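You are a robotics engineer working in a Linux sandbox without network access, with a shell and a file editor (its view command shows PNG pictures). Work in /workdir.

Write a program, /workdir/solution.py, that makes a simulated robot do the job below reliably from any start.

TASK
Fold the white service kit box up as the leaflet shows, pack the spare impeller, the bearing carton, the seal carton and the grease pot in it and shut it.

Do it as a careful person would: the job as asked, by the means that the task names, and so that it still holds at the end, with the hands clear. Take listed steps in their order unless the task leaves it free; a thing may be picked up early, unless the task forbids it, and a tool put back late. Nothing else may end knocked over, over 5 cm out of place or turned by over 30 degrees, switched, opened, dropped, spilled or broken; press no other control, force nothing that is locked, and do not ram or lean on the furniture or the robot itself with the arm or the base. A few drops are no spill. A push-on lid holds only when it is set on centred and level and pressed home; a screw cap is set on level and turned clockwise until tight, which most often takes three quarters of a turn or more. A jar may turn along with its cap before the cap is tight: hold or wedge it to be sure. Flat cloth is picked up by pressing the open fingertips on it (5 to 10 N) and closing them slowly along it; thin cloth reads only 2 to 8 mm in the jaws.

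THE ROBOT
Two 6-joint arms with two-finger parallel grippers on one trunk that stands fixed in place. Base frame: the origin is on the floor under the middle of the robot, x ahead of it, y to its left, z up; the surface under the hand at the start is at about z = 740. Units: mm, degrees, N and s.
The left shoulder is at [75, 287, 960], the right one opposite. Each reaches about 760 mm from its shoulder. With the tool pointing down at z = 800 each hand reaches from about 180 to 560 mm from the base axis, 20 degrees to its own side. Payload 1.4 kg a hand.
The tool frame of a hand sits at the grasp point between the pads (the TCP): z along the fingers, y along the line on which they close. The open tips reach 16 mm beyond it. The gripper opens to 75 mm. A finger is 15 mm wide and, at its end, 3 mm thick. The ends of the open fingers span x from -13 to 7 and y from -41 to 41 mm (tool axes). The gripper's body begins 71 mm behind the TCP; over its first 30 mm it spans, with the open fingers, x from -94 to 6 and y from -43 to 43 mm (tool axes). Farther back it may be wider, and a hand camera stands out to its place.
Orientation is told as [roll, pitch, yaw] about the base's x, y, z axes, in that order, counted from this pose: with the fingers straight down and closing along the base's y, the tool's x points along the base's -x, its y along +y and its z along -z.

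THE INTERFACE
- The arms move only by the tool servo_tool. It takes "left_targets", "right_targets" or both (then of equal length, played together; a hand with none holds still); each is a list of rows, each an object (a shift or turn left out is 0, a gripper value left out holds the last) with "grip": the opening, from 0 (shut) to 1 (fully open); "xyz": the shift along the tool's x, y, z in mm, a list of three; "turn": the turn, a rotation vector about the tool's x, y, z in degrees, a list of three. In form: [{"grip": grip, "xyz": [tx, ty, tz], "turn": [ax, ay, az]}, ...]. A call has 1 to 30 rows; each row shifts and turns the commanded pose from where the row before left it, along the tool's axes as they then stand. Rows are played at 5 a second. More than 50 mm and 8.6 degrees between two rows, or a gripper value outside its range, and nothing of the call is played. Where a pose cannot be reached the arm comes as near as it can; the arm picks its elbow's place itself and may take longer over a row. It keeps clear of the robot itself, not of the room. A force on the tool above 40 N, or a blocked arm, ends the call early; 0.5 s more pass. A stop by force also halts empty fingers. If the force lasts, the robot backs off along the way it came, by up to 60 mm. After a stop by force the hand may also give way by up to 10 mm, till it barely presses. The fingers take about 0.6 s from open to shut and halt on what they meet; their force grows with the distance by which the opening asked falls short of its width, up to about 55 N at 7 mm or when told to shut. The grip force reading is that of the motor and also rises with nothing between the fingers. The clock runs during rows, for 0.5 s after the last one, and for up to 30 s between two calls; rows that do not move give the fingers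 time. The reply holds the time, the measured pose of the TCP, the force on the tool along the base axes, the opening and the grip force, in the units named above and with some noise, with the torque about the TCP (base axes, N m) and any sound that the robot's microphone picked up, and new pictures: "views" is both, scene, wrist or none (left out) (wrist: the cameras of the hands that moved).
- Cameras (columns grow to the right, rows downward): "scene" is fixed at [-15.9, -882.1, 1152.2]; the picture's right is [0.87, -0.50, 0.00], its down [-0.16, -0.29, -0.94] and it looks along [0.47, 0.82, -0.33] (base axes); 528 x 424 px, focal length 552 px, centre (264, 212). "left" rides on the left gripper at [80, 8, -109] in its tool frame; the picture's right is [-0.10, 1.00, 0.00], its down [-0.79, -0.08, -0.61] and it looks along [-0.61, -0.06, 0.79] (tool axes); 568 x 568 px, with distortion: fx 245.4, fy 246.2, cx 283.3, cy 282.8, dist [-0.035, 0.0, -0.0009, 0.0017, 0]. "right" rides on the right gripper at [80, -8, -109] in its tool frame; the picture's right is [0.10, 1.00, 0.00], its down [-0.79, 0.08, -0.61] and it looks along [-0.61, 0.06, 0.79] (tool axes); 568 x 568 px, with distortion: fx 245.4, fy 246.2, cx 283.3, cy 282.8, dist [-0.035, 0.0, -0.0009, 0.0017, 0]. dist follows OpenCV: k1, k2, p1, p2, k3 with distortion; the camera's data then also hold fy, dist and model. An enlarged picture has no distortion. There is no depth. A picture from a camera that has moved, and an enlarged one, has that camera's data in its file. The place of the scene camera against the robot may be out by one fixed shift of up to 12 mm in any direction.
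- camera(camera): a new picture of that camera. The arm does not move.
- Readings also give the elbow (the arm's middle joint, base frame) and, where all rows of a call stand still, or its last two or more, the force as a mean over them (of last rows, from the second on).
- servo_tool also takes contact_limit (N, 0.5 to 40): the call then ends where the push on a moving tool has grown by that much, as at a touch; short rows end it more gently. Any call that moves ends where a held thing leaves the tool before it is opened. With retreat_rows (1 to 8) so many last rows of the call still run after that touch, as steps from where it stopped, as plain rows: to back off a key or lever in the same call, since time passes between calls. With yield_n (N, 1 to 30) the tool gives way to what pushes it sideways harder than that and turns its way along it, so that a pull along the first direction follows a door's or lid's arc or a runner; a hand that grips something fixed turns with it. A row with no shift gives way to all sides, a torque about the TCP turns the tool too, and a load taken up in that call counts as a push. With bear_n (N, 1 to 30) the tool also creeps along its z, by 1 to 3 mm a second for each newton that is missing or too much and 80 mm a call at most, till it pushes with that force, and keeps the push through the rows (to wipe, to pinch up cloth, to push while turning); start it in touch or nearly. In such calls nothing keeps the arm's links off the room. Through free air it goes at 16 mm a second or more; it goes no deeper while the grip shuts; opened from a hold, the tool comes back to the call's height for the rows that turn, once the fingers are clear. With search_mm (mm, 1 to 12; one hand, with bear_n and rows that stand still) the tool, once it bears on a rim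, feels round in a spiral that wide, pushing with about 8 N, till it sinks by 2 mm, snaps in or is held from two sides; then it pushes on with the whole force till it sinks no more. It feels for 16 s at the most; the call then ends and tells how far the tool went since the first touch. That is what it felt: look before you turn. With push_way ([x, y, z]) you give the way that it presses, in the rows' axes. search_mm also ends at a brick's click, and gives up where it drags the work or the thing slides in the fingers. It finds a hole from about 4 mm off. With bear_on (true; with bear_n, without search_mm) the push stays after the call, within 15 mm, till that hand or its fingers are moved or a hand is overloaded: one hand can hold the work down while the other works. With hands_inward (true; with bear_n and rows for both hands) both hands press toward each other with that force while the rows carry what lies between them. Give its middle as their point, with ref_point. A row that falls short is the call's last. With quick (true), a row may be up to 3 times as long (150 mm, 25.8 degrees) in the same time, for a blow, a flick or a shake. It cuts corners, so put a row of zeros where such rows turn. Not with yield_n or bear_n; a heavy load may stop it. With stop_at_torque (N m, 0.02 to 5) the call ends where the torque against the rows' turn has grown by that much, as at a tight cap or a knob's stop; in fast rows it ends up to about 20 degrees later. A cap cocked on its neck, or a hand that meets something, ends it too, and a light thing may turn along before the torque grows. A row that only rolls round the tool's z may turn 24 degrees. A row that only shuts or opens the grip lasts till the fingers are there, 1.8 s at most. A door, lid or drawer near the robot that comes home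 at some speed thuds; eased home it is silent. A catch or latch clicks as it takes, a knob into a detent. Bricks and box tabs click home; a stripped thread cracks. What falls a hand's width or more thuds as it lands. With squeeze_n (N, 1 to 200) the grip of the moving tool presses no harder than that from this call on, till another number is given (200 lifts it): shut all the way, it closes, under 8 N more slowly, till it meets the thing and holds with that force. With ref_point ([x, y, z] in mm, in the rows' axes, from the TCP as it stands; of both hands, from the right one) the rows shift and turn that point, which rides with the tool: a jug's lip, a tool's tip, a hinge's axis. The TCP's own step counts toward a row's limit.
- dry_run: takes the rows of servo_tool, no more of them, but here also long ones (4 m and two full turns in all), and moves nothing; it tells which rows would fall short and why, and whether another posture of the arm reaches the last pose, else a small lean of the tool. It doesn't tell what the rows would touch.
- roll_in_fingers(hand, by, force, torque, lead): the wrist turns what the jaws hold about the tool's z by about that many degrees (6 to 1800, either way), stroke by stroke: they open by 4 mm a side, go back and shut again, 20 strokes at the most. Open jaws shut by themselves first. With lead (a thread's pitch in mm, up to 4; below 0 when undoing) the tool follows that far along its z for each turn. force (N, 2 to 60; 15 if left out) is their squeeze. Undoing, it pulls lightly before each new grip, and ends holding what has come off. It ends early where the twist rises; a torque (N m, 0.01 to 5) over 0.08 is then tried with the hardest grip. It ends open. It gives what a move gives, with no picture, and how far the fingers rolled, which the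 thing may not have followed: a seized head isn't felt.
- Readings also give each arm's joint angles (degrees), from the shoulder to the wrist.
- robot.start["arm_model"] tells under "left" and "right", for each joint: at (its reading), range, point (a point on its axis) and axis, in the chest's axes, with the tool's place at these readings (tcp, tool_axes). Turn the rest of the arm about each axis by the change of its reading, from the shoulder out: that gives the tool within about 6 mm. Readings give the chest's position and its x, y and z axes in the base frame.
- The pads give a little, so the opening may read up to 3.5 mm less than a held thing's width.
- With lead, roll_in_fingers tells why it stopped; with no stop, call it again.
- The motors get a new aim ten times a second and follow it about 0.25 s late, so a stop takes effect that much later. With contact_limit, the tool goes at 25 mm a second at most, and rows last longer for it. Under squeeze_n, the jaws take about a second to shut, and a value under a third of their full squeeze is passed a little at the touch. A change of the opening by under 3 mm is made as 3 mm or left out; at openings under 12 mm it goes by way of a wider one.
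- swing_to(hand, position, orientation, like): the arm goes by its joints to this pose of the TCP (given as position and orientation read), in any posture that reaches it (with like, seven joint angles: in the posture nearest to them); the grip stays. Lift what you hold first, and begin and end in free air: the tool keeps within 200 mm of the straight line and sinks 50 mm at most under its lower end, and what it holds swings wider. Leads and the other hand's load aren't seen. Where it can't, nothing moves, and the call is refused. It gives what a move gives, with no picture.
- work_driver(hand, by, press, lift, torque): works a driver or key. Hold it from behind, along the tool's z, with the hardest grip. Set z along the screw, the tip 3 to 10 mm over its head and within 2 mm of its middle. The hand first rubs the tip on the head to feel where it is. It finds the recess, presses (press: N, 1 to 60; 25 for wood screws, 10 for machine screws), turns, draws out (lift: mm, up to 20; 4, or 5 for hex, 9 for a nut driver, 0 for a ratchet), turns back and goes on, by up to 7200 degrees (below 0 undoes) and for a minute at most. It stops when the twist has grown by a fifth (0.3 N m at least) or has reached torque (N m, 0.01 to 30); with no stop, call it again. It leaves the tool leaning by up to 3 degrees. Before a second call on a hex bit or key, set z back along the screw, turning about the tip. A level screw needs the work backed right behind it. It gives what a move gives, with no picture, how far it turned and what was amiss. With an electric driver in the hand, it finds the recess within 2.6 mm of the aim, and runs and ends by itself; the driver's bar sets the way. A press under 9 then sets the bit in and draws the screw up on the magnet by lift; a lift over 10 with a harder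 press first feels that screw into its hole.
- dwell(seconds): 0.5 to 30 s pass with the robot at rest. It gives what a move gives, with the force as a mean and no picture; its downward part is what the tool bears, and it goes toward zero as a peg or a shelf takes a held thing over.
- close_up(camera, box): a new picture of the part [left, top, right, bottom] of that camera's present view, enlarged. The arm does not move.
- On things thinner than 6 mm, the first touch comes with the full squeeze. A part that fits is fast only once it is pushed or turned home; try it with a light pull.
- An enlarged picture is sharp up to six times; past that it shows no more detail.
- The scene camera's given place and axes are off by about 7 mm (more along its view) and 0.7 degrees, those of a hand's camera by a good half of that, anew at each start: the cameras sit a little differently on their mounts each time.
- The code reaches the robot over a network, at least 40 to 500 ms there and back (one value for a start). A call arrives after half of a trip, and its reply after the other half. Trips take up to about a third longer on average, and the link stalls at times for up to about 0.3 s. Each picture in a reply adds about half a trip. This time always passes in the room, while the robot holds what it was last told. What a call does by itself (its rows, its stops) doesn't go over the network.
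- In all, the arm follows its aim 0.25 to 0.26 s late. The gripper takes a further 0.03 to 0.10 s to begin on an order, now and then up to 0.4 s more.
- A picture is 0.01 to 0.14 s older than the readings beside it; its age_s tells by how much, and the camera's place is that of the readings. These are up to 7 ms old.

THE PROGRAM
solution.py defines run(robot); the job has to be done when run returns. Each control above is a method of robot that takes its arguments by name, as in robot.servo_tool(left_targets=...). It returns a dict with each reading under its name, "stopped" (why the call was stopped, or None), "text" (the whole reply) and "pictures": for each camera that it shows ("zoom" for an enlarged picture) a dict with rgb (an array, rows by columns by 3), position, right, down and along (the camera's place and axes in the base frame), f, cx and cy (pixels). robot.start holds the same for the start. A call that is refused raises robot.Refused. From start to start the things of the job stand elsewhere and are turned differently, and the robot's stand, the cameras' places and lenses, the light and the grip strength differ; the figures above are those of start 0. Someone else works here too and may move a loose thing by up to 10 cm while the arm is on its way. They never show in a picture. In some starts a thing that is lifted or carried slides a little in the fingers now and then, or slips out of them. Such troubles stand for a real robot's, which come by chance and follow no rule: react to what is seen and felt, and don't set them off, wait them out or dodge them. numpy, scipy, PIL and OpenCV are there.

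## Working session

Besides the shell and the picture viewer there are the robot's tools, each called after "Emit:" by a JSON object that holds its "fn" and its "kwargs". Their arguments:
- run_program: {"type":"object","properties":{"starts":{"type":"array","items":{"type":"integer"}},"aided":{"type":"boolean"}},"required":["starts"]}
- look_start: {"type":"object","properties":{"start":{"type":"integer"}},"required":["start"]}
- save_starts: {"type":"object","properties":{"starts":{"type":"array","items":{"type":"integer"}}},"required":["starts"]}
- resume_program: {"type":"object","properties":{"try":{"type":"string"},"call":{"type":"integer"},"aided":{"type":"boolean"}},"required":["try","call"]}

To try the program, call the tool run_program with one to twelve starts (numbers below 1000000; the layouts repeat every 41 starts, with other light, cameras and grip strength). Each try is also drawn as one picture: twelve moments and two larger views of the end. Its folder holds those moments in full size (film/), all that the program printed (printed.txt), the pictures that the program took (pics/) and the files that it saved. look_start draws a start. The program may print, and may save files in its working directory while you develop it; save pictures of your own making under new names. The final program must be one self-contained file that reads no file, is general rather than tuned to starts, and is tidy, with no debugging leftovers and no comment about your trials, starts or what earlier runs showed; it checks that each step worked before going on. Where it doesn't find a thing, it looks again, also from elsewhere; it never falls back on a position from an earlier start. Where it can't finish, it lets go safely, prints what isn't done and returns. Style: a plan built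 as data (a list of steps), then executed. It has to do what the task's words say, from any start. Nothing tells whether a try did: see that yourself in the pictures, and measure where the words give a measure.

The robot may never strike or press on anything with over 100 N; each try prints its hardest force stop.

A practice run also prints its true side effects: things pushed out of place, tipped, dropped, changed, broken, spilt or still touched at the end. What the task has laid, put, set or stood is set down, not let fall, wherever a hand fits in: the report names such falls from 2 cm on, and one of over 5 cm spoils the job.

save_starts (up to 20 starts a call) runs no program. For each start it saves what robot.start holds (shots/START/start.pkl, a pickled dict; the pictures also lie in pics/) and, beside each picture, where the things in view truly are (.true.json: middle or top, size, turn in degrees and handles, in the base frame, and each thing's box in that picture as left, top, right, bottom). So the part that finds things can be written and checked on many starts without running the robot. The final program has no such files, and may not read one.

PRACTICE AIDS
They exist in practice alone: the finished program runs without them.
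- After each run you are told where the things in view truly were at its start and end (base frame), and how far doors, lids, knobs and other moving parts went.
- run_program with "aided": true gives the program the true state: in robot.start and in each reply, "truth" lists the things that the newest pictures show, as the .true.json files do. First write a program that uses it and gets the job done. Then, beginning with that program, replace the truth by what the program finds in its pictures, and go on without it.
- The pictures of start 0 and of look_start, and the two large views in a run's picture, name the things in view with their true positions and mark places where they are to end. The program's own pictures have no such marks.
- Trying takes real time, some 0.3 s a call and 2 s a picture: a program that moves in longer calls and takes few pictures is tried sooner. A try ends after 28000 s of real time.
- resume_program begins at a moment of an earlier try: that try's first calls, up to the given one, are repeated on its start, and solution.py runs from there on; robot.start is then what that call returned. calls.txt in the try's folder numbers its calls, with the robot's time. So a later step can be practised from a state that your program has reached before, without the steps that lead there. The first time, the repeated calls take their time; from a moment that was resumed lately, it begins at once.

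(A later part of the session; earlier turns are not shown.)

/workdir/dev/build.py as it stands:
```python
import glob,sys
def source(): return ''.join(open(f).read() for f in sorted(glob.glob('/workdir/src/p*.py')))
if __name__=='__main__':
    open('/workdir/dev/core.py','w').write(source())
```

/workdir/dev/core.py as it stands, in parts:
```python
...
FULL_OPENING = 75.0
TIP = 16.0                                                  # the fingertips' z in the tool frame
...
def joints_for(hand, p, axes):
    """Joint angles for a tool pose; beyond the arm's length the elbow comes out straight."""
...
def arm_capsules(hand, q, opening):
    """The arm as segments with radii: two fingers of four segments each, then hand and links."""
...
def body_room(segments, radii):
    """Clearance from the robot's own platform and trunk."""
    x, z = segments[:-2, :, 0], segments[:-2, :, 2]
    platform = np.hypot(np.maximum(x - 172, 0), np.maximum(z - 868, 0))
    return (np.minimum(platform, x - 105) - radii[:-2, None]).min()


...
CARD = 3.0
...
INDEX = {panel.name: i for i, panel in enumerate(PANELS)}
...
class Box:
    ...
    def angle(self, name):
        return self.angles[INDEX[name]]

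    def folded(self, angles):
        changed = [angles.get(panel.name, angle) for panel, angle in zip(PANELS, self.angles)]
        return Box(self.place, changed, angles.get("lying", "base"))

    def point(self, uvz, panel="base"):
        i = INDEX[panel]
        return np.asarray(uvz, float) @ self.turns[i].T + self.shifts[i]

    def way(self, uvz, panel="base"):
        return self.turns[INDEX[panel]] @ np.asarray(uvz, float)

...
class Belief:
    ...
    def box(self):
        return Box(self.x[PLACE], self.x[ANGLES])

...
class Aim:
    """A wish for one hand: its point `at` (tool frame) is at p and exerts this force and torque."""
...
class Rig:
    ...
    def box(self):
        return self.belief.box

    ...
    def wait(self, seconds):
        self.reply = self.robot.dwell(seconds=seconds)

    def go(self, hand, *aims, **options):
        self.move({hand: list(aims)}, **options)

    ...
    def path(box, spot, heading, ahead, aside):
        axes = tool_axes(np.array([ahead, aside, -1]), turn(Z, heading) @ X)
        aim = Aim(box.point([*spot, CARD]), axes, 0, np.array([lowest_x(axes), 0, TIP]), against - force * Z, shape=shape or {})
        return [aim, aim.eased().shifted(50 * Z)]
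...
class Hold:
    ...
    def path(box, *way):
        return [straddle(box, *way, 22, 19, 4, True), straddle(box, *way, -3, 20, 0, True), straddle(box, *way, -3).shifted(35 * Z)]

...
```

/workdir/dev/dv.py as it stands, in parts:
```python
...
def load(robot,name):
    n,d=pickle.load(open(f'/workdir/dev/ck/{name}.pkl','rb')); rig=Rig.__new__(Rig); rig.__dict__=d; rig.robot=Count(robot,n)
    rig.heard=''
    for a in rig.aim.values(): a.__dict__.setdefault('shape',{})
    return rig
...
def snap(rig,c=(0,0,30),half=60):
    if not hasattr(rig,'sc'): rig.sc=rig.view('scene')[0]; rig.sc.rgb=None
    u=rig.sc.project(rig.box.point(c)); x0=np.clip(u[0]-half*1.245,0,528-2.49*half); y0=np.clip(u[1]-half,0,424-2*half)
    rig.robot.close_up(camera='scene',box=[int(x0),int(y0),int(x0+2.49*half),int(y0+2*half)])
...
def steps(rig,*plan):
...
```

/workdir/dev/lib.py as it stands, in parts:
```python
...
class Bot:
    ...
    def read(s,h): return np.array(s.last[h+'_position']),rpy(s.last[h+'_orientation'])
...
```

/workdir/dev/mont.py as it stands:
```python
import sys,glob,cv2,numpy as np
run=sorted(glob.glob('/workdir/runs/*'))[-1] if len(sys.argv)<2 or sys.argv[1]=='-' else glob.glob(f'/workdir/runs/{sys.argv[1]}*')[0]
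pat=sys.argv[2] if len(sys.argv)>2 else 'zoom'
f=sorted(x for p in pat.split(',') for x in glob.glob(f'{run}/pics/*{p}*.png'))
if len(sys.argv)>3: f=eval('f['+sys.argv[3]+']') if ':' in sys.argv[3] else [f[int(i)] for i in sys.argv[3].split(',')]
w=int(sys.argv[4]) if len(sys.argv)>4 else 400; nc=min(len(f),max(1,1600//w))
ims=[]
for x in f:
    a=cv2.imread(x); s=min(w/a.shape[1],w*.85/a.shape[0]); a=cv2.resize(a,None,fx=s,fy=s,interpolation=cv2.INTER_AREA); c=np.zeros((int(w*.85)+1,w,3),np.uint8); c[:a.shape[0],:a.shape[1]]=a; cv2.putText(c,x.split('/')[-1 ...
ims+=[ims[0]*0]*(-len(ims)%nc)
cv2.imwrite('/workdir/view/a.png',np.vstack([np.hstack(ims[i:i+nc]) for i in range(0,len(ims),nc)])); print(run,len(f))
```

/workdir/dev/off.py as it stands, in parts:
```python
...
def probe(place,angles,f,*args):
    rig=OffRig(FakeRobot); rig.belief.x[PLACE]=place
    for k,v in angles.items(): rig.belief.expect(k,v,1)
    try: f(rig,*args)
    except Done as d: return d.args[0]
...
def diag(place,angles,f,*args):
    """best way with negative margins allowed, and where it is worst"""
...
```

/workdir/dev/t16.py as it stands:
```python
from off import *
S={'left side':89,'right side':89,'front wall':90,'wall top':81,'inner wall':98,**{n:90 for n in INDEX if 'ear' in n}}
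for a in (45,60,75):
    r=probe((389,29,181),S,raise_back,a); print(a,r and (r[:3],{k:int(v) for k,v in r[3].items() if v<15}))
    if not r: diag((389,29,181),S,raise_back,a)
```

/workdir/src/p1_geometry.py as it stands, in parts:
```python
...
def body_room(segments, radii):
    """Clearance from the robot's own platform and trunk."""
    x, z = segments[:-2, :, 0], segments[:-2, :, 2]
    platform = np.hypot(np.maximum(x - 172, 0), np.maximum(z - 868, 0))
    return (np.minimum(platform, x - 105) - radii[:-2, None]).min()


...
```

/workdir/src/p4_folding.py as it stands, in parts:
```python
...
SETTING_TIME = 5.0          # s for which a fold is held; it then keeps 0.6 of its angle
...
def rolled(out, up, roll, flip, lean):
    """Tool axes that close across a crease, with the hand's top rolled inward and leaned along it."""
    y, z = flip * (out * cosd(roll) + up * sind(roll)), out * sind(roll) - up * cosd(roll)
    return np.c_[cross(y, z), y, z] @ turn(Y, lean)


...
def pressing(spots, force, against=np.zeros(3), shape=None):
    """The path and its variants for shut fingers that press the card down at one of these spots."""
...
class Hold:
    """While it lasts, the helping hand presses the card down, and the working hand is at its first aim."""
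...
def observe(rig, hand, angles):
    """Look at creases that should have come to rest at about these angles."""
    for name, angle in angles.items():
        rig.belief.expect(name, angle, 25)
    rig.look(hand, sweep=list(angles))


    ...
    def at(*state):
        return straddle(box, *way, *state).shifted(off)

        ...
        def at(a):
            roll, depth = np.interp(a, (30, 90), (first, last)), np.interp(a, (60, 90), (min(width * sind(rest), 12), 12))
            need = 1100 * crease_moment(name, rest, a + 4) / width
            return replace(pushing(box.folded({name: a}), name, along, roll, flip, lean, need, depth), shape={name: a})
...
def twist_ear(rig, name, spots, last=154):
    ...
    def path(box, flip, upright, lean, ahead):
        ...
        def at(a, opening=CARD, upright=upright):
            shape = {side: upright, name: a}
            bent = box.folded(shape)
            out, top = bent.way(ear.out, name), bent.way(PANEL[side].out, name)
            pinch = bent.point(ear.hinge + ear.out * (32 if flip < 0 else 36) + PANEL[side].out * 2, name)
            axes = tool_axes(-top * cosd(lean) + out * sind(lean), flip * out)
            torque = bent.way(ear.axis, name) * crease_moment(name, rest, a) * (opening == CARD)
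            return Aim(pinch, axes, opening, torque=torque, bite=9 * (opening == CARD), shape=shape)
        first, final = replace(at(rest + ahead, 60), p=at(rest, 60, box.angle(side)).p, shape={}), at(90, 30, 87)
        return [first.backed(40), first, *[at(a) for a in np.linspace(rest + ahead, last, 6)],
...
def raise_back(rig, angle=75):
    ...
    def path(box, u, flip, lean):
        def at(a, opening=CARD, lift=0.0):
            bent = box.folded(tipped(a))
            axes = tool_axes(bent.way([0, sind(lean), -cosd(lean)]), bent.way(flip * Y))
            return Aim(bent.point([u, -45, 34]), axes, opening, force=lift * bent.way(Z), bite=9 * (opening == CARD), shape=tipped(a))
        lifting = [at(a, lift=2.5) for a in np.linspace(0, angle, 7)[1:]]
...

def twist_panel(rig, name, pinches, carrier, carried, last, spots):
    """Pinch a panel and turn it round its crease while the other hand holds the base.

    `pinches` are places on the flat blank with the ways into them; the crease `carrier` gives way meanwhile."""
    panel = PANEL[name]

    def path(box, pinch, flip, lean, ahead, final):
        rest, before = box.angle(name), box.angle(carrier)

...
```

Emit:
{"fn": "resume_program", "kwargs": {"try": "048_start0", "call": 283, "aided": true}}

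```text
start 0: the program ran to its end; ended at 597 s after 10 calls; force stops 1, the hardest at 41 N; side effects: sk box roll is still touched; picture: runs/056_start0/film.png
truly, at the start (base frame, mm): white service kit box middle [428.0, 18.0, 741.0], turned -175.0 degrees; spare impeller middle [639.0, 179.0, 749.0], turned 109.0 degrees; white service kit box inside top [428.0, 16.0, 743.0], turned -175.0 degrees; bearing carton middle [424.0, 270.0, 748.0], turned -92.0 degrees; seal carton middle [508.0, -498.0, 749.0], turned -111.0 degrees; grease pot middle [302.0, -366.0, 749.0], turned -155.0 degrees; white service kit box right lid wing middle [334.0, -213.0, 741.0], turned to 0.0 degrees (shut 90.0, open 0.0); white service kit box lid middle [446.0, -201.0, 741.0], turned to 0.0 degrees (shut 90.0, open 0.0); white service kit box lid flap middle [454.0, -303.0, 741.0], turned to 0.0 degrees (shut 90.0, open 0.0); white service kit box right back ear middle [315.0, -104.0, 741.0], turned to 0.0 degrees (shut 90.0, open 0.0); white service kit box right front ear middle [297.0, 120.0, 741.0], turned to -0.0 degrees (shut 90.0, open 0.0); white service kit box back wall middle [437.0, -94.0, 741.0], turned to -0.0 degrees (shut 90.0, open 0.0); white service kit box right side middle [306.0, 8.0, 741.0], turned to 0.0 degrees (shut 90.0, open 0.0); white service kit box left lid wing middle [557.0, -195.0, 741.0], turned to 0.0 degrees (shut 90.0, open 0.0); white service kit box front wall middle [419.0, 130.0, 741.0], turned to -0.0 degrees (shut 90.0, open 0.0); white service kit box wall top middle [416.0, 158.0, 741.0], turned to -0.0 degrees (shut 90.0, open 0.0)
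truly, at the end (base frame, mm): white service kit box middle [401.0, 4.0, 742.0], turned -180.0 degrees; spare impeller middle [639.0, 179.0, 749.0], turned 109.0 degrees; white service kit box inside top [401.0, 2.0, 743.0], turned -180.0 degrees; bearing carton middle [424.0, 270.0, 748.0], turned -92.0 degrees; seal carton middle [508.0, -498.0, 749.0], turned -111.0 degrees; grease pot middle [302.0, -366.0, 749.0], turned -155.0 degrees; white service kit box right front ear middle [332.0, 87.0, 768.0], turned to 89.6 degrees (shut 90.0, open 0.0); white service kit box right back ear middle [333.0, -79.0, 768.0], turned to 90.6 degrees (shut 90.0, open 0.0); white service kit box back wall middle [402.0, -108.0, 742.0], turned to -0.0 degrees (shut 90.0, open 0.0); white service kit box wall top middle [400.0, 88.0, 793.0], turned to 81.0 degrees (shut 90.0, open 0.0); white service kit box right side middle [304.0, 3.0, 767.0], turned to 88.8 degrees (shut 90.0, open 0.0); white service kit box front wall middle [400.0, 91.0, 767.0], turned to 89.5 degrees (shut 90.0, open 0.0); white service kit box inner wall middle [400.0, 84.0, 768.0], turned to 98.1 degrees (shut 90.0, open 0.0); white service kit box left back ear middle [470.0, -78.0, 768.0], turned to 90.5 degrees (shut 90.0, open 0.0); white service kit box lid middle [402.0, -215.0, 741.0], turned to 0.0 degrees (shut 90.0, open 0.0); white service kit box right lid wing middle [291.0, -219.0, 742.0], turned to 0.4 degrees (shut 90.0, open 0.0)
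truly, parts that move: white service kit box right lid wing turns from 90 (shut) to 0 (open) degrees: 0 at the start, 0 to 0.4 on the way, 0.4 at the end; white service kit box lid turns from 90 (shut) to 0 (open) degrees: 0 at the start, -0.2 to 0 on the way, 0 at the end; white service kit box lid flap turns from 90 (shut) to 0 (open) degrees: 0 at the start, 0 to 0 on the way, 0 at the end; white service kit box right back ear turns from 90 (shut) to 0 (open) degrees: 0 at the start, 0 to 90.6 on the way, 90.6 at the end; white service kit box right front ear turns from 90 (shut) to 0 (open) degrees: -0 at the start, -0 to 89.6 on the way, 89.6 at the end; white service kit box back wall turns from 90 (shut) to 0 (open) degrees: -0 at the start, -0 to 0.1 on the way, -0 at the end; white service kit box right side turns from 90 (shut) to 0 (open) degrees: 0 at the start, 0 to 88.8 on the way, 88.8 at the end; white service kit box left lid wing turns from 90 (shut) to 0 (open) degrees: 0 at the start, 0 to 0 on the way, 0 at the end
ODD 291 stopped in row 6 (left hand): the force on the tool passed its limit at 41 N (the readings are from after the stop); the commanded pose is now the measured one []
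TROUBLE raise_back [58] stopped in row 6 (left hand): the force on the tool passed its limit at 41 N (the readings are from after the stop); the commanded pose is now the measured one
```

```bash
cd /workdir && dev/lg; python3 dev/mont.py - right,left,zoom,scene : 400; ls runs/056_start0/film
```

```text
  pair ('left', (96.5, -1, 55), ((15, 122), 180, -0.2, 0.8))
287 land r@17,122,12 e2,0,-1 r0,0,0 F-1,0,-1 w0/42
288 land r@19,122,4 e4,0,1 r0,-1,0 F-1,0,-4 w0/42
289 land r@20,122,4 e1,0,0 r0,0,0 F2,-1,-10 w0/42
291 raise_bac l@83,-52,58 e0,0,0 r0,0,0 F0,0,-3 w30/0 box401,4,741,-180,0
292 __exit__ r@11,147,72 e-2,0,-2 r0,1,0 F0,1,1 w0/42
/workdir/runs/056_start0 4
00_577s.png
01_577s.png
02_577s.png
03_577s.png
04_577s.png
05_577s.png
06_577s.png
07_577s.png
08_577s.png
09_597s.png
10_597s.png
11_597s.png
```

View /workdir/runs/056_start0/film/10_597s.png

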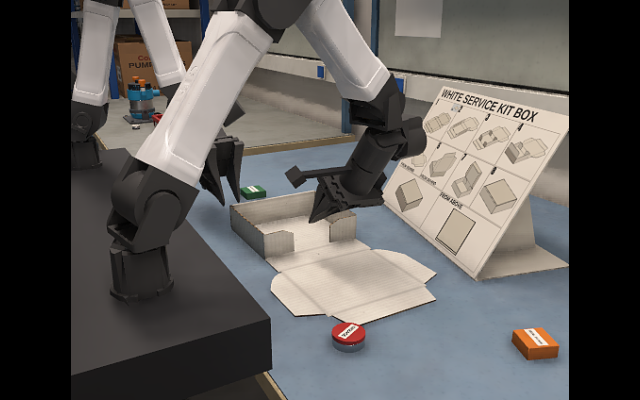

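```bash
cd /workdir && cat runs/056_start0/log.txt; tail -12 runs/056_start0/calls.txt | cut -c1-200
```

```text
  pair ('left', (96.5, -1, 55), ((15, 122), 180, -0.2, 0.8))
284 travel l@98,-82,58 e2,0,-2 r0,0,0 F0,-1,-1 w30/0 box389,29,741,-179,0 RFE=90 RBE=91 WT=81 RS=89 FW=90 IW=98 LBE=91 LS=89
286 travel r@15,122,52 e0,0,-1 r0,0,0 F0,0,-1 w0/42
287 land r@17,122,12 e2,0,-1 r0,0,0 F-1,0,-1 w0/42
288 land r@19,122,4 e4,0,1 r0,-1,0 F-1,0,-4 w0/42
289 land r@20,122,4 e1,0,0 r0,0,0 F2,-1,-10 w0/42
291 raise_bac l@83,-52,58 e0,0,0 r0,0,0 F0,0,-3 w30/0 box401,4,741,-180,0
292 __exit__ r@11,147,72 e-2,0,-2 r0,1,0 F0,1,1 w0/42
282 576.7 s camera
283 577.0 s camera
284 583.6 s servo_tool
285 583.8 s camera
286 587.8 s servo_tool
287 589.1 s servo_tool
288 590.6 s servo_tool
289 591.9 s servo_tool
290 592.1 s camera
291 594.7 s servo_tool
292 596.4 s servo_tool
293 596.6 s close_up
```

```bash
cd /workdir && sed -i 's/bent.point(\[u, -45, 34\])/bent.point([u, -15, 35])/' src/p4_folding.py && python3 dev/build.py && cd dev && sed -i 's/(45,60,75)/(45,52,58)/' t16.py && python3 t16.py
```

```text
45 ((np.float64(12.33453413295447), 'left', ((96.5, -1, 55), ((15, 122), 180, -0.2, 0.8))), {})
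52 ((np.float64(11.025149279110629), 'left', ((96.5, -1, 55), ((15, 122), 180, -0.2, 0.8))), {})
58 ((np.float64(6.846305383137652), 'left', ((96.5, -1, 55), ((15, 122), 180, -0.2, 0.8))), {'gap': 10})
```

Emit:
{"fn": "resume_program", "kwargs": {"try": "048_start0", "call": 283, "aided": true}}

```text
start 0: the program ran to its end; ended at 624 s after 26 calls; force stops 0; side effects: none; picture: runs/057_start0/film.png
truly, at the start (base frame, mm): white service kit box middle [428.0, 18.0, 741.0], turned -175.0 degrees; spare impeller middle [639.0, 179.0, 749.0], turned 109.0 degrees; white service kit box inside top [428.0, 16.0, 743.0], turned -175.0 degrees; bearing carton middle [424.0, 270.0, 748.0], turned -92.0 degrees; seal carton middle [508.0, -498.0, 749.0], turned -111.0 degrees; grease pot middle [302.0, -366.0, 749.0], turned -155.0 degrees; white service kit box right lid wing middle [334.0, -213.0, 741.0], turned to 0.0 degrees (shut 90.0, open 0.0); white service kit box lid middle [446.0, -201.0, 741.0], turned to 0.0 degrees (shut 90.0, open 0.0); white service kit box lid flap middle [454.0, -303.0, 741.0], turned to 0.0 degrees (shut 90.0, open 0.0); white service kit box right back ear middle [315.0, -104.0, 741.0], turned to 0.0 degrees (shut 90.0, open 0.0); white service kit box right front ear middle [297.0, 120.0, 741.0], turned to -0.0 degrees (shut 90.0, open 0.0); white service kit box back wall middle [437.0, -94.0, 741.0], turned to -0.0 degrees (shut 90.0, open 0.0); white service kit box right side middle [306.0, 8.0, 741.0], turned to 0.0 degrees (shut 90.0, open 0.0); white service kit box left lid wing middle [557.0, -195.0, 741.0], turned to 0.0 degrees (shut 90.0, open 0.0); white service kit box front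 wall middle [419.0, 130.0, 741.0], turned to -0.0 degrees (shut 90.0, open 0.0); white service kit box wall top middle [416.0, 158.0, 741.0], turned to -0.0 degrees (shut 90.0, open 0.0)
truly, at the end (base frame, mm): white service kit box middle [385.0, 31.0, 741.0], turned -179.0 degrees; spare impeller middle [639.0, 179.0, 749.0], turned 109.0 degrees; white service kit box inside top [386.0, 29.0, 743.0], turned -179.0 degrees; bearing carton middle [424.0, 270.0, 748.0], turned -92.0 degrees; seal carton middle [508.0, -498.0, 749.0], turned -111.0 degrees; grease pot middle [302.0, -366.0, 749.0], turned -155.0 degrees; white service kit box right front ear middle [316.0, 112.0, 767.0], turned to 89.6 degrees (shut 90.0, open 0.0); white service kit box right side middle [289.0, 28.0, 767.0], turned to 89.7 degrees (shut 90.0, open 0.0); white service kit box wall top middle [383.0, 114.0, 793.0], turned to 80.9 degrees (shut 90.0, open 0.0); white service kit box inner wall middle [384.0, 110.0, 768.0], turned to 98.2 degrees (shut 90.0, open 0.0); white service kit box front wall middle [383.0, 117.0, 767.0], turned to 89.5 degrees (shut 90.0, open 0.0); white service kit box lid middle [390.0, -180.0, 789.0], turned to -0.7 degrees (shut 90.0, open 0.0); white service kit box right back ear middle [319.0, -54.0, 767.0], turned to 89.7 degrees (shut 90.0, open 0.0); white service kit box back wall middle [388.0, -80.0, 751.0], turned to 21.6 degrees (shut 90.0, open 0.0); white service kit box left back ear middle [456.0, -51.0, 768.0], turned to 89.7 degrees (shut 90.0, open 0.0); white service kit box right lid wing middle [279.0, -185.0, 791.0], turned to 0.3 degrees (shut 90.0, open 0.0)
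truly, parts that move: white service kit box right lid wing turns from 90 (shut) to 0 (open) degrees: 0 at the start, 0 to 0.3 on the way, 0.3 at the end; white service kit box lid turns from 90 (shut) to 0 (open) degrees: 0 at the start, -0.7 to 3.1 on the way, -0.7 at the end; white service kit box lid flap turns from 90 (shut) to 0 (open) degrees: 0 at the start, 0 to 0 on the way, 0 at the end; white service kit box right back ear turns from 90 (shut) to 0 (open) degrees: 0 at the start, 0 to 90.6 on the way, 89.7 at the end; white service kit box right front ear turns from 90 (shut) to 0 (open) degrees: -0 at the start, -0 to 89.6 on the way, 89.6 at the end; white service kit box back wall turns from 90 (shut) to 0 (open) degrees: -0 at the start, -0 to 55.8 on the way, 21.6 at the end; white service kit box right side turns from 90 (shut) to 0 (open) degrees: 0 at the start, 0 to 90.7 on the way, 89.7 at the end; white service kit box left lid wing turns from 90 (shut) to 0 (open) degrees: 0 at the start, 0 to 0 on the way, 0 at the end
t621 raise_back  BW=22/22 FW=90/90 IW=98/98 LBE=90/90 RBE=90/90 RFE=90/90 RS=90/90 WT=81/81 d(-0,4,-0.0)@385,31,-179
t621 snap  d(-0,4,-0.0)@385,31,-179
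CK back 057_start0 call 308 t 621.4
TROUBLE wing ['right'] the arms can't do that together where the box lies
```

```bash
cd /workdir/dev; cat > t17.py <<'E'
from off import *
import dv
S={'left side':89,'right side':89,'front wall':90,'wall top':81,'inner wall':98,**{n:90 for n in INDEX if 'ear' in n}}
for bw in (22,45):
  for f,a in ((dv.wing,('right',115)),(dv.wing,('left',115)),(dv.flap,(152,))):
    r=probe((385,31,181),{**S,'back wall':bw},f,*a); print(bw,a,r and (r[:3],{k:int(v) for k,v in r[3].items() if v<15}))
    if not r: diag((385,31,181),{**S,'back wall':bw},f,*a)
E
time python3 t17.py 2>&1 | sed 's/np.float64//g'
```

```text
22 ('right', 115) None
right (-37, 'l', ((123, 274, 0, -1), -1, -40, 20, 15), {'joints': (-37, 0)}) (-5, 'r', ((123, 274, 0, -1), -1, -20, 20, 15), {'body': (-1, 1), 'card': (-1, 10)}) H (17, 'l', ((30, -30), 90, 0.1, -0.4), {}) (19, 'r', ((30, 20), 270, -0.2, 0.4), {})
22 ('left', 115) (((0.8812012267480871), 'right', (((-123, 274, 0, -1), -1, -20, 0, 70), ((30, -30), 180, 0.1, 0))), {'joints': 13, 'leaflet': 13, 'card': 2})
22 (152,) None
152 (-25, 'l', ((-40, 329, 0, -1), -1, -40, 20, 10), {'joints': (-25, 0), 'card': (-5, 8)}) (-1, 'r', ((0, 329, 0, -1), -1, -20, 20, 10), {'card': (0, 8)}) H (17, 'l', ((30, -30), 90, 0.1, -0.4), {}) (19, 'r', ((30, 20), 270, -0.2, 0.4), {})
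45 ('right', 115) None
right (-24, 'l', ((123, 274, 0, -1), -1, -40, 20, 50), {'joints': (-24, 0)}) (-2, 'r', ((123, 274, 0, -1), -1, -20, 20, 30), {'card': (-1, 10)}) H (17, 'l', ((30, -30), 90, 0.1, -0.4), {}) (18, 'r', ((30, 20), 225, -0.2, 0.4), {})
45 ('left', 115) (((1.6227056770774495), 'right', (((-123, 274, 0, -1), -1, -20, 0, 70), ((30, -30), 180, 0.1, 0))), {'joints': 13, 'card': 2})
45 (152,) None
152 (-13, 'l', ((-40, 329, 0, -1), -1, -40, 20, 40), {'joints': (-13, 2)}) (-1, 'r', ((0, 329, 0, -1), -1, -20, 20, 10), {'card': (0, 8)}) H (17, 'l', ((30, -30), 90, 0.1, -0.4), {}) (18, 'r', ((30, 20), 225, -0.2, 0.4), {})
real	0m27.171s
user	0m26.457s
sys	0m0.134s
```

```bash
cd /workdir && python3 - <<'E'
p='src/p4_folding.py'; s=open(p).read()
s=s.replace('''torque=torque, bite=9 * (opening == CARD), shape=shape)
        start = replace(at(rest + ahead, before, 60)''','''torque=torque, bite={CARD: 9, 22: 1}.get(opening, 0), shape=shape)
        start = replace(at(rest + ahead, before, 60)''')
open(p,'w').write(s)
E
python3 dev/build.py; cd dev; sed -i 's/for bw in (22,45)/for bw in (22,)/; s/(dv.flap,(152,))/(dv.flap,(145,))/' t17.py; python3 t17.py 2>&1 | sed 's/np.float64//g'
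```

```text
22 ('right', 115) None
right (-37, 'l', ((123, 274, 0, -1), -1, -40, 20, 15), {'joints': (-37, 0)}) (-1, 'r', ((123, 274, 0, -1), -1, -20, 20, 15), {'body': (-1, 1)}) H (17, 'l', ((30, -30), 90, 0.1, -0.4), {}) (19, 'r', ((30, 20), 270, -0.2, 0.4), {})
22 ('left', 115) (((0.8812012267480871), 'right', (((-123, 274, 0, -1), -1, -20, 0, 70), ((30, -30), 180, 0.1, 0))), {'joints': 13, 'leaflet': 13, 'card': 2})
22 (145,) (((11.255877787992768), 'right', (((-40, 329, 0, -1), -1, -20, 20, 10), ((30, -30), 180, 0.1, -0.4))), {})
```

```bash
cd /workdir && sed -i "s/^def wing(rig,n,t): .*/def wing(rig,n,t,c=(15,30,50,70,88)): twist_panel(rig,n+' wing',[((123 if n=='right' else -123),274,0,-1)],'back wall',c,t,TRAY)/" dev/dv.py && cat > solution.py <<'E'
import sys; sys.path.insert(0,'/workdir/dev')
from dv import *
def run(robot):
    rig=load(robot,'back')
    steps(rig,(wing,'left',115,(80,88)),(snap,(0,150,100),80),(wing,'left',152),(snap,(0,150,100),80),('wing1',),(wing,'right',115),(wing,'right',152),('wings',),(snap,(0,150,100),80),(flap,145),('flap',)); snap(rig,(0,150,100),80)
E
```

```text
(no output)
```

Emit:
{"fn": "resume_program", "kwargs": {"try": "057_start0", "call": 308, "aided": true}}

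```text
start 0: the program ran to its end; ended at 624 s after 1 calls; force stops 0; side effects: none; picture: runs/058_start0/film.png
truly, at the start (base frame, mm): white service kit box middle [428.0, 18.0, 741.0], turned -175.0 degrees; spare impeller middle [639.0, 179.0, 749.0], turned 109.0 degrees; white service kit box inside top [428.0, 16.0, 743.0], turned -175.0 degrees; bearing carton middle [424.0, 270.0, 748.0], turned -92.0 degrees; seal carton middle [508.0, -498.0, 749.0], turned -111.0 degrees; grease pot middle [302.0, -366.0, 749.0], turned -155.0 degrees; white service kit box right lid wing middle [334.0, -213.0, 741.0], turned to 0.0 degrees (shut 90.0, open 0.0); white service kit box lid middle [446.0, -201.0, 741.0], turned to 0.0 degrees (shut 90.0, open 0.0); white service kit box lid flap middle [454.0, -303.0, 741.0], turned to 0.0 degrees (shut 90.0, open 0.0); white service kit box right back ear middle [315.0, -104.0, 741.0], turned to 0.0 degrees (shut 90.0, open 0.0); white service kit box right front ear middle [297.0, 120.0, 741.0], turned to -0.0 degrees (shut 90.0, open 0.0); white service kit box back wall middle [437.0, -94.0, 741.0], turned to -0.0 degrees (shut 90.0, open 0.0); white service kit box right side middle [306.0, 8.0, 741.0], turned to 0.0 degrees (shut 90.0, open 0.0); white service kit box left lid wing middle [557.0, -195.0, 741.0], turned to 0.0 degrees (shut 90.0, open 0.0); white service kit box front wall middle [419.0, 130.0, 741.0], turned to -0.0 degrees (shut 90.0, open 0.0); white service kit box wall top middle [416.0, 158.0, 741.0], turned to -0.0 degrees (shut 90.0, open 0.0)
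truly, at the end (base frame, mm): white service kit box middle [385.0, 31.0, 741.0], turned -179.0 degrees; spare impeller middle [639.0, 179.0, 749.0], turned 109.0 degrees; white service kit box inside top [386.0, 29.0, 743.0], turned -179.0 degrees; bearing carton middle [424.0, 270.0, 748.0], turned -92.0 degrees; seal carton middle [508.0, -498.0, 749.0], turned -111.0 degrees; grease pot middle [302.0, -366.0, 749.0], turned -155.0 degrees; white service kit box right front ear middle [316.0, 112.0, 767.0], turned to 89.6 degrees (shut 90.0, open 0.0); white service kit box right side middle [289.0, 28.0, 767.0], turned to 89.7 degrees (shut 90.0, open 0.0); white service kit box wall top middle [383.0, 114.0, 793.0], turned to 80.9 degrees (shut 90.0, open 0.0); white service kit box inner wall middle [384.0, 110.0, 768.0], turned to 98.2 degrees (shut 90.0, open 0.0); white service kit box front wall middle [383.0, 117.0, 767.0], turned to 89.5 degrees (shut 90.0, open 0.0); white service kit box lid middle [390.0, -180.0, 789.0], turned to -0.7 degrees (shut 90.0, open 0.0); white service kit box right back ear middle [319.0, -54.0, 767.0], turned to 89.7 degrees (shut 90.0, open 0.0); white service kit box back wall middle [388.0, -80.0, 751.0], turned to 21.6 degrees (shut 90.0, open 0.0); white service kit box left back ear middle [456.0, -51.0, 768.0], turned to 89.7 degrees (shut 90.0, open 0.0); white service kit box right lid wing middle [279.0, -185.0, 791.0], turned to 0.3 degrees (shut 90.0, open 0.0)
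truly, parts that move: white service kit box right lid wing turns from 90 (shut) to 0 (open) degrees: 0 at the start, 0 to 0.3 on the way, 0.3 at the end; white service kit box lid turns from 90 (shut) to 0 (open) degrees: 0 at the start, -0.7 to 3.1 on the way, -0.7 at the end; white service kit box lid flap turns from 90 (shut) to 0 (open) degrees: 0 at the start, 0 to 0 on the way, 0 at the end; white service kit box right back ear turns from 90 (shut) to 0 (open) degrees: 0 at the start, 0 to 90.6 on the way, 89.7 at the end; white service kit box right front ear turns from 90 (shut) to 0 (open) degrees: -0 at the start, -0 to 89.6 on the way, 89.6 at the end; white service kit box back wall turns from 90 (shut) to 0 (open) degrees: -0 at the start, -0 to 55.8 on the way, 21.6 at the end; white service kit box right side turns from 90 (shut) to 0 (open) degrees: 0 at the start, 0 to 90.7 on the way, 89.7 at the end; white service kit box left lid wing turns from 90 (shut) to 0 (open) degrees: 0 at the start, 0 to 0 on the way, 0 at the end
TROUBLE wing ['left'] the arms can't do that together where the box lies
```

```bash
cd /workdir && python3 - <<'E'
p='src/p4_folding.py'; s=open(p).read()
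b=s.index('def twist_panel')
s=s[:b]+'''def stand_back(rig):
    """Put a finger behind the lifted flap and carry it up until the back wall stands."""
    def path(box, along, flip, first, last, lean):
        rest = box.angle("back wall")

        def at(a, under=30, off=0.0, force=0.0):
            shape = {"back wall": min(a, 91), "lid": box.angle("lid") + max(a - 91, 0)}
            bent = box.folded(shape)
            axes = rolled(box.way(Y), Z, np.interp(a, (rest, 100), (first, last)), flip, lean)
            return Aim(bent.point([along, 343 - under, -off], "flap"), axes, FULL_OPENING,
                       np.array([0.5, flip * FULL_OPENING / 2, TIP]), bent.way(force * Z, "flap"), shape=shape)
        rising = [at(a, force=1.2) for a in np.linspace(rest, 98, 7)]
        return [at(rest, -25, 15), at(rest, 30, 15), *rising, at(80), at(60), at(45), at(45, -25, 5)]

    ways = product((-45, 0, 45), (1, -1), (-60, -45), (-10, 5), (-30, 0, 30))
    with Hold(rig, path, ways, *pressing(product((-30, 30), (-30, 20)), 12)) as hold:
        aims = path(rig.box, *hold.way)
        rig.go(hold.hand, *aims[:-4], step=15)
        rig.wait(SETTING_TIME)
        rig.go(hold.hand, *aims[-4:], step=20)
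    observe(rig, hold.hand, {"back wall": 50, "lid": rig.box.angle("lid")})


'''+s[b:]
open(p,'w').write(s)
E
python3 dev/build.py; cd dev; cat > t17.py <<'E'
from off import *
import dv
S={'left side':89,'right side':89,'front wall':90,'wall top':81,'inner wall':98,**{n:90 for n in INDEX if 'ear' in n}}
def T(ang,f,*a,place=(385,31,181)):
    r=probe(place,{**S,**ang},f,*a); print(f.__name__,a,r and (round(r[0]),r[1:3],{k:int(v) for k,v in r[3].items() if v<15}))
    if not r: diag(place,{**S,**ang},f,*a)
if __name__=='__main__':
  T({'back wall':22},stand_back)
  B={'back wall':48}
  T(B,dv.wing,'left',115);T(B,dv.wing,'right',115);T({**B,'left wing':68},dv.wing,'left',152);T({**B,'right wing':68},dv.wing,'right',152);T({**B,'right wing':90,'left wing':90},dv.flap,145)
E
python3 t17.py 2>&1 | sed 's/np.float64//g'
```

```text
stand_back () None
stand_back (-25, 'l', (-45, -1, -45, -10, -30), {'joints': (-25, 0)}) (-3, 'r', (-45, -1, -60, -10, -30), {'card': (-3, 2)}) H (17, 'l', ((30, -30), 90, 0.1, -0.4), {}) (19, 'r', ((30, 20), 270, -0.2, 0.4), {})
wing ('left', 115) (2, ('right', (((-123, 274, 0, -1), -1, -20, 0, 70), ((30, -30), 180, 0.1, 0))), {'joints': 13, 'card': 2})
wing ('right', 115) (9, ('right', (((123, 274, 0, -1), -1, -20, 20, 30), ((30, -30), 135, 0.1, 0))), {'body': 10})
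wing ('left', 152) (-2, ('right', (((-123, 274, 0, -1), -1, 0, 0, 88), ((-30, -30), 135, 0.1, -0.4))), {'joints': 0, 'card': 9, 'gap': 13})
wing ('right', 152) (8, ('right', (((123, 274, 0, -1), 1, 0, 20, 70), ((30, -30), 180, 0.1, 0))), {'card': 9})
flap (145,) (11, ('right', (((0, 329, 0, -1), -1, -20, 20, 10), ((30, -30), 180, 0.1, -0.4))), {})
```

```bash
cd /workdir && python3 - <<'E'
p='src/p4_folding.py'; s=open(p).read()
s=s.replace('''            return Aim(bent.point([along, 343 - under, -off], "flap"), axes, FULL_OPENING,
                       np.array([0.5, flip * FULL_OPENING / 2, TIP]), bent.way(force * Z, "flap"), shape=shape)''','''            return Aim(bent.point([along, 343, -off], "flap"), axes, FULL_OPENING,
                       np.array([0.5, flip * FULL_OPENING / 2, TIP - under]), bent.way(force * Z, "flap"), shape=shape)''')
s=s.replace("def at(a, under=30, off=0.0, force=0.0):","def at(a, under=22, off=0.0, force=0.0):").replace("at(rest, 30, 15), *rising","at(rest, 22, 15), *rising").replace("(-60, -45), (-10, 5), (-30, 0, 30))","(-55, -40), (-10, 5), (-30, 0, 30))")
open(p,'w').write(s)
E
python3 dev/build.py; cd dev; python3 -c "
from t17 import *
T({'back wall':22},stand_back)" | sed 's/np.float64//g'; cd ..; cat > solution.py <<'E'
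import sys; sys.path.insert(0,'/workdir/dev')
from dv import *
def run(robot):
    rig=load(robot,'back')
    steps(rig,(stand_back,),('stood',),(wing,'right',115),(snap,(0,150,100),80),(wing,'right',152),(snap,(0,150,100),80),('wing1',),(wing,'left',115),(wing,'left',152),('wings',),(snap,(0,150,100),80),(flap,145),('flap',)); snap(rig,(0,150,100),80)
E
```

```text
stand_back () (7, ('right', ((45, -1, -40, -10, -30), ((30, -30), 180, 0.1, -0.4))), {'card': 13})
```

Emit:
{"fn": "resume_program", "kwargs": {"try": "057_start0", "call": 308, "aided": true}}

```text
start 0: the program ran to its end; ended at 672 s after 19 calls; force stops 0; side effects: none; picture: runs/059_start0/film.png
truly, at the start (base frame, mm): white service kit box middle [428.0, 18.0, 741.0], turned -175.0 degrees; spare impeller middle [639.0, 179.0, 749.0], turned 109.0 degrees; white service kit box inside top [428.0, 16.0, 743.0], turned -175.0 degrees; bearing carton middle [424.0, 270.0, 748.0], turned -92.0 degrees; seal carton middle [508.0, -498.0, 749.0], turned -111.0 degrees; grease pot middle [302.0, -366.0, 749.0], turned -155.0 degrees; white service kit box right lid wing middle [334.0, -213.0, 741.0], turned to 0.0 degrees (shut 90.0, open 0.0); white service kit box lid middle [446.0, -201.0, 741.0], turned to 0.0 degrees (shut 90.0, open 0.0); white service kit box lid flap middle [454.0, -303.0, 741.0], turned to 0.0 degrees (shut 90.0, open 0.0); white service kit box right back ear middle [315.0, -104.0, 741.0], turned to 0.0 degrees (shut 90.0, open 0.0); white service kit box right front ear middle [297.0, 120.0, 741.0], turned to -0.0 degrees (shut 90.0, open 0.0); white service kit box back wall middle [437.0, -94.0, 741.0], turned to -0.0 degrees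 (shut 90.0, open 0.0); white service kit box right side middle [306.0, 8.0, 741.0], turned to 0.0 degrees (shut 90.0, open 0.0); white service kit box left lid wing middle [557.0, -195.0, 741.0], turned to 0.0 degrees (shut 90.0, open 0.0); white service kit box front wall middle [419.0, 130.0, 741.0], turned to -0.0 degrees (shut 90.0, open 0.0); white service kit box wall top middle [416.0, 158.0, 741.0], turned to -0.0 degrees (shut 90.0, open 0.0)
truly, at the end (base frame, mm): white service kit box middle [385.0, 31.0, 741.0], turned -179.0 degrees; spare impeller middle [639.0, 179.0, 749.0], turned 109.0 degrees; white service kit box inside top [386.0, 29.0, 743.0], turned -179.0 degrees; bearing carton middle [424.0, 270.0, 748.0], turned -92.0 degrees; seal carton middle [508.0, -498.0, 749.0], turned -111.0 degrees; grease pot middle [302.0, -366.0, 749.0], turned -155.0 degrees; white service kit box right lid wing middle [278.0, -164.0, 827.0], turned to 0.3 degrees (shut 90.0, open 0.0); white service kit box lid flap middle [392.0, -239.0, 889.0], turned to 0.9 degrees (shut 90.0, open 0.0); white service kit box lid middle [390.0, -159.0, 825.0], turned to -0.2 degrees (shut 90.0, open 0.0); white service kit box right back ear middle [319.0, -54.0, 767.0], turned to 90.0 degrees (shut 90.0, open 0.0); white service kit box back wall middle [388.0, -76.0, 758.0], turned to 39.0 degrees (shut 90.0, open 0.0); white service kit box left lid wing middle [502.0, -159.0, 827.0], turned to 0.2 degrees (shut 90.0, open 0.0); white service kit box right side middle [289.0, 29.0, 767.0], turned to 89.7 degrees (shut 90.0, open 0.0); white service kit box left back ear middle [456.0, -51.0, 768.0], turned to 90.0 degrees (shut 90.0, open 0.0); white service kit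 box wall top middle [383.0, 114.0, 793.0], turned to 80.9 degrees (shut 90.0, open 0.0); white service kit box front wall middle [383.0, 118.0, 767.0], turned to 89.5 degrees (shut 90.0, open 0.0)
truly, parts that move: white service kit box right lid wing turns from 90 (shut) to 0 (open) degrees: 0 at the start, 0 to 0.3 on the way, 0.3 at the end; white service kit box lid turns from 90 (shut) to 0 (open) degrees: 0 at the start, -0.7 to 11.4 on the way, -0.2 at the end; white service kit box lid flap turns from 90 (shut) to 0 (open) degrees: 0 at the start, 0 to 0.9 on the way, 0.9 at the end; white service kit box right back ear turns from 90 (shut) to 0 (open) degrees: 0 at the start, 0 to 90 on the way, 90 at the end; white service kit box right front ear turns from 90 (shut) to 0 (open) degrees: -0 at the start, -0 to 89.6 on the way, 89.6 at the end; white service kit box back wall turns from 90 (shut) to 0 (open) degrees: -0 at the start, -0 to 90.5 on the way, 39 at the end; white service kit box right side turns from 90 (shut) to 0 (open) degrees: 0 at the start, 0 to 89.7 on the way, 89.7 at the end; white service kit box left lid wing turns from 90 (shut) to 0 (open) degrees: 0 at the start, 0 to 0.2 on the way, 0.2 at the end
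t658 stand_back  BW=39/39 FW=90/90 IW=98/98 LBE=90/90 LS=89/89 RBE=90/90 RS=90/90 WT=81/81 d(0,0,0.0)@385,31,-179
CK stood 059_start0 call 322 t 657.5
ODD 323 None ["right hand out of reach, approached as far as the arm can: row 12 (row 12: the arm would meet the robot's body; short by 19.0 mm and 1.0 degrees)"]
ODD 326 None ["right hand out of reach, approached as far as the arm can: row 1 (row 1: the arm would meet the robot's body; short by 23.0 mm and 2.0 degrees)"]
TROUBLE wing ['right'] a move fell short
```

```bash
cd /workdir && tail -7 runs/059_start0/log.txt; cd dev; cat col.py; python3 - <<'E'
from core import *
import pickle
np.set_printoptions(precision=0,suppress=True,linewidth=170)
f=open('../runs/059_start0/raw.pkl','rb')
while True:
    try: n,d,s=pickle.load(f)
    except EOFError: break
    if n in (323,326):
        (p,R),(rp,rR)=d['right'][:2]
        for pp,RR in ((p,R),(rp,rR)):
            q=joints_for('right',pp,RR); seg,rad=arm_capsules('right',q,60); print(n,pp,q,round(body_room(seg,rad)))
            i=np.argsort(seg[:-1,:,0].min(1)-rad[:-1])[:4]; print([(k,seg[k][seg[k][:,0].argmin()],rad[k]) for k in i])
E
```

```text
316 stand_bac r@45,55,256 e0,-5,0 r-1,0,0 F-1,-3,1 w74/0 BW=90 LID=11
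318 stand_bac r@42,272,182 e-3,-2,4 r0,1,0 F0,0,2 w74/0 BW=39 LID=-0
319 __exit__ l@-32,-33,72 e-2,0,0 r0,1,0 F0,-1,1 w0/42
  pair ('right', ((123, 274, 0, -1), -1, -20, 20, 30), ((30, -30), 135, 0.1, 0))
323 travel r@130,251,164 e0,0,0 r0,0,0 F-1,1,0 w60/0
324 travel l@87,-370,189 e-1,0,-1 r0,0,0 F0,1,-1 w74/0
326 travel r@130,252,163 e0,0,0 r0,0,0 F0,1,-2 w60/0
from lib import *
def segdist(A,B):
    a0,a1,b0,b1=A[:,None,0],A[:,None,1],B[None,:,0],B[None,:,1]; d1=a1-a0; d2=b1-b0; r=a0-b0
    a=(d1*d1).sum(-1)+1e-9; e=(d2*d2).sum(-1)+1e-9; f=(d2*r).sum(-1); c=(d1*r).sum(-1); b=(d1*d2).sum(-1)
    s=np.clip((b*f-c*e)/(a*e-b*b+1e-6),0,1); t=np.clip((b*s+f)/e,0,1); s=np.clip((b*t-c)/a,0,1)
    v=r+d1*s[...,None]-d2*t[...,None]; return np.linalg.norm(v,axis=-1),v
HAND=np.array([[[0,0,12],[-5,0,-50]],[[0,0,12],[-80,0,-45]],[[-10,-30,-70],[-10,30,-70]],[[-80,-30,-70],[-80,30,-70]],[[-44,0,-100],[-44,0,-170]],[[0,0,-90],[85,0,-115]]],float)
RAD=np.array([12,12,22,22,32,15,35,35,35.])
def caps(h,q):
    p,R,A,P=fk(h,q,True); return np.concatenate([HAND@R.T+p,[[P[4],P[3]],[P[3],P[2]],[P[2],P[1]]]])
def gap(ql,qr):
    d,v=segdist(caps('left',ql),caps('right',qr)); d=d-RAD[:,None]-RAD[None]; i=np.unravel_index(d.argmin(),d.shape); return d[i],unit(v[i]),i
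323 [ 249. -239.  887.] [-21.  -9. 148.  37.  43.   6.] 15
[(np.int64(16), array([  41., -293., 1221.]), np.float64(26.0)), (np.int64(13), array([ 134., -285.,  961.]), np.float64(14.0)), (np.int64(12), array([ 135., -281.,  968.]), np.float64(8.0)), (np.int64(15), array([ 234., -365., 1075.]), np.float64(48.0))]
323 [ 255. -236.  910.] [-18. -12. 144.  42.  45.   7.] 21
[(np.int64(16), array([  27., -289., 1218.]), np.float64(26.0)), (np.int64(13), array([ 140., -282.,  984.]), np.float64(14.0)), (np.int64(12), array([ 141., -278.,  991.]), np.float64(8.0)), (np.int64(15), array([ 239., -359., 1101.]), np.float64(48.0))]
326 [ 248. -243.  882.] [-21.  -9. 148.  37.  46.   6.] 14
[(np.int64(16), array([  41., -293., 1221.]), np.float64(26.0)), (np.int64(13), array([ 133., -286.,  959.]), np.float64(14.0)), (np.int64(12), array([ 135., -282.,  966.]), np.float64(8.0)), (np.int64(15), array([ 234., -365., 1075.]), np.float64(48.0))]
326 [ 255. -236.  909.] [-18. -12. 144.  42.  45.   7.] 21
[(np.int64(16), array([  27., -289., 1218.]), np.float64(26.0)), (np.int64(13), array([ 140., -283.,  983.]), np.float64(14.0)), (np.int64(12), array([ 141., -279.,  990.]), np.float64(8.0)), (np.int64(15), array([ 238., -359., 1100.]), np.float64(48.0))]
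```

```bash
cd /workdir && python3 - <<'E'
p='src/p1_geometry.py'; s=open(p).read()
s=s.replace('''    x, z = segments[:-2, :, 0], segments[:-2, :, 2]
    platform = np.hypot(np.maximum(x - 172, 0), np.maximum(z - 868, 0))
    return (np.minimum(platform, x - 105) - radii[:-2, None]).min()''','''    x, y, z = segments[:-2].T
    platform = np.hypot(np.maximum(x - 172, 0), np.maximum(z - 868, 0))
    shoulders = np.hypot(x - 70, abs(y) - 300) - 62
    return (np.min([platform, shoulders, x - 105], 0) - radii[:-2]).min()''')
open(p,'w').write(s)
E
python3 dev/build.py; cd dev; python3 -c "
from t17 import *
B={'back wall':39}
for pl in ((385,31,181),(410,31,181)):
  T(B,dv.wing,'left',115,place=pl);T(B,dv.wing,'right',115,place=pl);T({**B,'left wing':68},dv.wing,'left',152,place=pl);T({**B,'right wing':68},dv.wing,'right',152,place=pl)" | sed 's/np.float64//g'
```

```text
wing ('left', 115) (2, ('right', (((-123, 274, 0, -1), -1, -20, 0, 70), ((30, -30), 180, 0.1, 0))), {'joints': 13, 'card': 2})
wing ('right', 115) (1, ('right', (((123, 274, 0, -1), -1, 0, 0, 30), ((30, -30), 135, 0.1, 0))), {'card': 0})
wing ('left', 152) (-2, ('right', (((-123, 274, 0, -1), -1, 0, 0, 88), ((-30, -30), 135, 0.1, -0.4))), {'joints': 0, 'card': 9, 'gap': 13})
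wing ('right', 152) (6, ('right', (((123, 274, 0, -1), 1, 0, 20, 70), ((30, -30), 180, 0.1, 0))), {'joints': 14, 'card': 9})
wing ('left', 115) (0, ('right', (((-123, 274, 0, -1), -1, -20, 0, 70), ((30, -30), 180, 0.1, 0))), {'joints': 8, 'card': 2})
wing ('right', 115) (9, ('right', (((123, 274, 0, -1), -1, -20, 20, 15), ((30, -30), 135, 0.1, 0))), {'body': 10})
wing ('left', 152) None
left (-13, 'l', ((-123, 274, 0, -1), 1, 40, 20, 50), {'joints': (-13, 0)}) (-1, 'r', ((-123, 274, 0, -1), 1, 0, 0, 50), {'card': (-1, 1)}) H (17, 'l', ((30, -30), 135, 0.4, 0), {}) (17, 'r', ((30, 20), 270, -0.2, 0.4), {})
wing ('right', 152) (7, ('right', (((123, 274, 0, -1), 1, 0, 20, 70), ((30, -30), 180, 0.1, 0))), {'card': 9})
```

```bash
cd /workdir && cat > solution.py <<'E'
import sys; sys.path.insert(0,'/workdir/dev')
from dv import *
def run(robot):
    rig=load(robot,'stood')
    steps(rig,(wing,'right',115),(snap,(0,150,100),80),(wing,'right',152),(snap,(0,150,100),80),('wing1',),(wing,'left',115),(wing,'left',152),('wings',),(snap,(0,150,100),80),(flap,145),('flap',)); snap(rig,(0,150,100),80)
E
```

```text
(no output)
```

Emit:
{"fn": "resume_program", "kwargs": {"try": "059_start0", "call": 322, "aided": true}}

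```text
start 0: the program ran to its end; ended at 660 s after 1 calls; force stops 0; side effects: none; picture: runs/060_start0/film.png
truly, at the start (base frame, mm): white service kit box middle [428.0, 18.0, 741.0], turned -175.0 degrees; spare impeller middle [639.0, 179.0, 749.0], turned 109.0 degrees; white service kit box inside top [428.0, 16.0, 743.0], turned -175.0 degrees; bearing carton middle [424.0, 270.0, 748.0], turned -92.0 degrees; seal carton middle [508.0, -498.0, 749.0], turned -111.0 degrees; grease pot middle [302.0, -366.0, 749.0], turned -155.0 degrees; white service kit box right lid wing middle [334.0, -213.0, 741.0], turned to 0.0 degrees (shut 90.0, open 0.0); white service kit box lid middle [446.0, -201.0, 741.0], turned to 0.0 degrees (shut 90.0, open 0.0); white service kit box lid flap middle [454.0, -303.0, 741.0], turned to 0.0 degrees (shut 90.0, open 0.0); white service kit box right back ear middle [315.0, -104.0, 741.0], turned to 0.0 degrees (shut 90.0, open 0.0); white service kit box right front ear middle [297.0, 120.0, 741.0], turned to -0.0 degrees (shut 90.0, open 0.0); white service kit box back wall middle [437.0, -94.0, 741.0], turned to -0.0 degrees (shut 90.0, open 0.0); white service kit box right side middle [306.0, 8.0, 741.0], turned to 0.0 degrees (shut 90.0, open 0.0); white service kit box left lid wing middle [557.0, -195.0, 741.0], turned to 0.0 degrees (shut 90.0, open 0.0); white service kit box front wall middle [419.0, 130.0, 741.0], turned to -0.0 degrees (shut 90.0, open 0.0); white service kit box wall top middle [416.0, 158.0, 741.0], turned to -0.0 degrees (shut 90.0, open 0.0)
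truly, at the end (base frame, mm): white service kit box middle [385.0, 31.0, 741.0], turned -179.0 degrees; spare impeller middle [639.0, 179.0, 749.0], turned 109.0 degrees; white service kit box inside top [386.0, 29.0, 743.0], turned -179.0 degrees; bearing carton middle [424.0, 270.0, 748.0], turned -92.0 degrees; seal carton middle [508.0, -498.0, 749.0], turned -111.0 degrees; grease pot middle [302.0, -366.0, 749.0], turned -155.0 degrees; white service kit box wall top middle [383.0, 114.0, 793.0], turned to 80.9 degrees (shut 90.0, open 0.0); white service kit box inner wall middle [384.0, 111.0, 768.0], turned to 98.2 degrees (shut 90.0, open 0.0); white service kit box front wall middle [383.0, 118.0, 767.0], turned to 89.5 degrees (shut 90.0, open 0.0); white service kit box left front ear middle [451.0, 116.0, 768.0], turned to 89.6 degrees (shut 90.0, open 0.0); white service kit box left side middle [483.0, 33.0, 767.0], turned to 88.7 degrees (shut 90.0, open 0.0); white service kit box lid flap middle [392.0, -239.0, 889.0], turned to 0.9 degrees (shut 90.0, open 0.0); white service kit box left back ear middle [456.0, -51.0, 768.0], turned to 90.0 degrees (shut 90.0, open 0.0); white service kit box right side middle [289.0, 29.0, 767.0], turned to 89.7 degrees (shut 90.0, open 0.0); white service kit box back wall middle [388.0, -76.0, 758.0], turned to 39.0 degrees (shut 90.0, open 0.0); white service kit box right lid wing middle [278.0, -164.0, 827.0], turned to 0.3 degrees (shut 90.0, open 0.0)
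truly, parts that move: white service kit box right lid wing turns from 90 (shut) to 0 (open) degrees: 0 at the start, 0 to 0.3 on the way, 0.3 at the end; white service kit box lid turns from 90 (shut) to 0 (open) degrees: 0 at the start, -0.7 to 11.4 on the way, 10.9 at the end; white service kit box lid flap turns from 90 (shut) to 0 (open) degrees: 0 at the start, 0 to 0.9 on the way, 0.9 at the end; white service kit box right back ear turns from 90 (shut) to 0 (open) degrees: 0 at the start, 0 to 90 on the way, 90 at the end; white service kit box right front ear turns from 90 (shut) to 0 (open) degrees: -0 at the start, -0 to 89.6 on the way, 89.6 at the end; white service kit box back wall turns from 90 (shut) to 0 (open) degrees: -0 at the start, -0 to 90.5 on the way, 39 at the end; white service kit box right side turns from 90 (shut) to 0 (open) degrees: 0 at the start, 0 to 89.7 on the way, 89.7 at the end; white service kit box left lid wing turns from 90 (shut) to 0 (open) degrees: 0 at the start, 0 to 0 on the way, 0 at the end
TROUBLE wing ['right'] the arms can't do that together where the box lies
```

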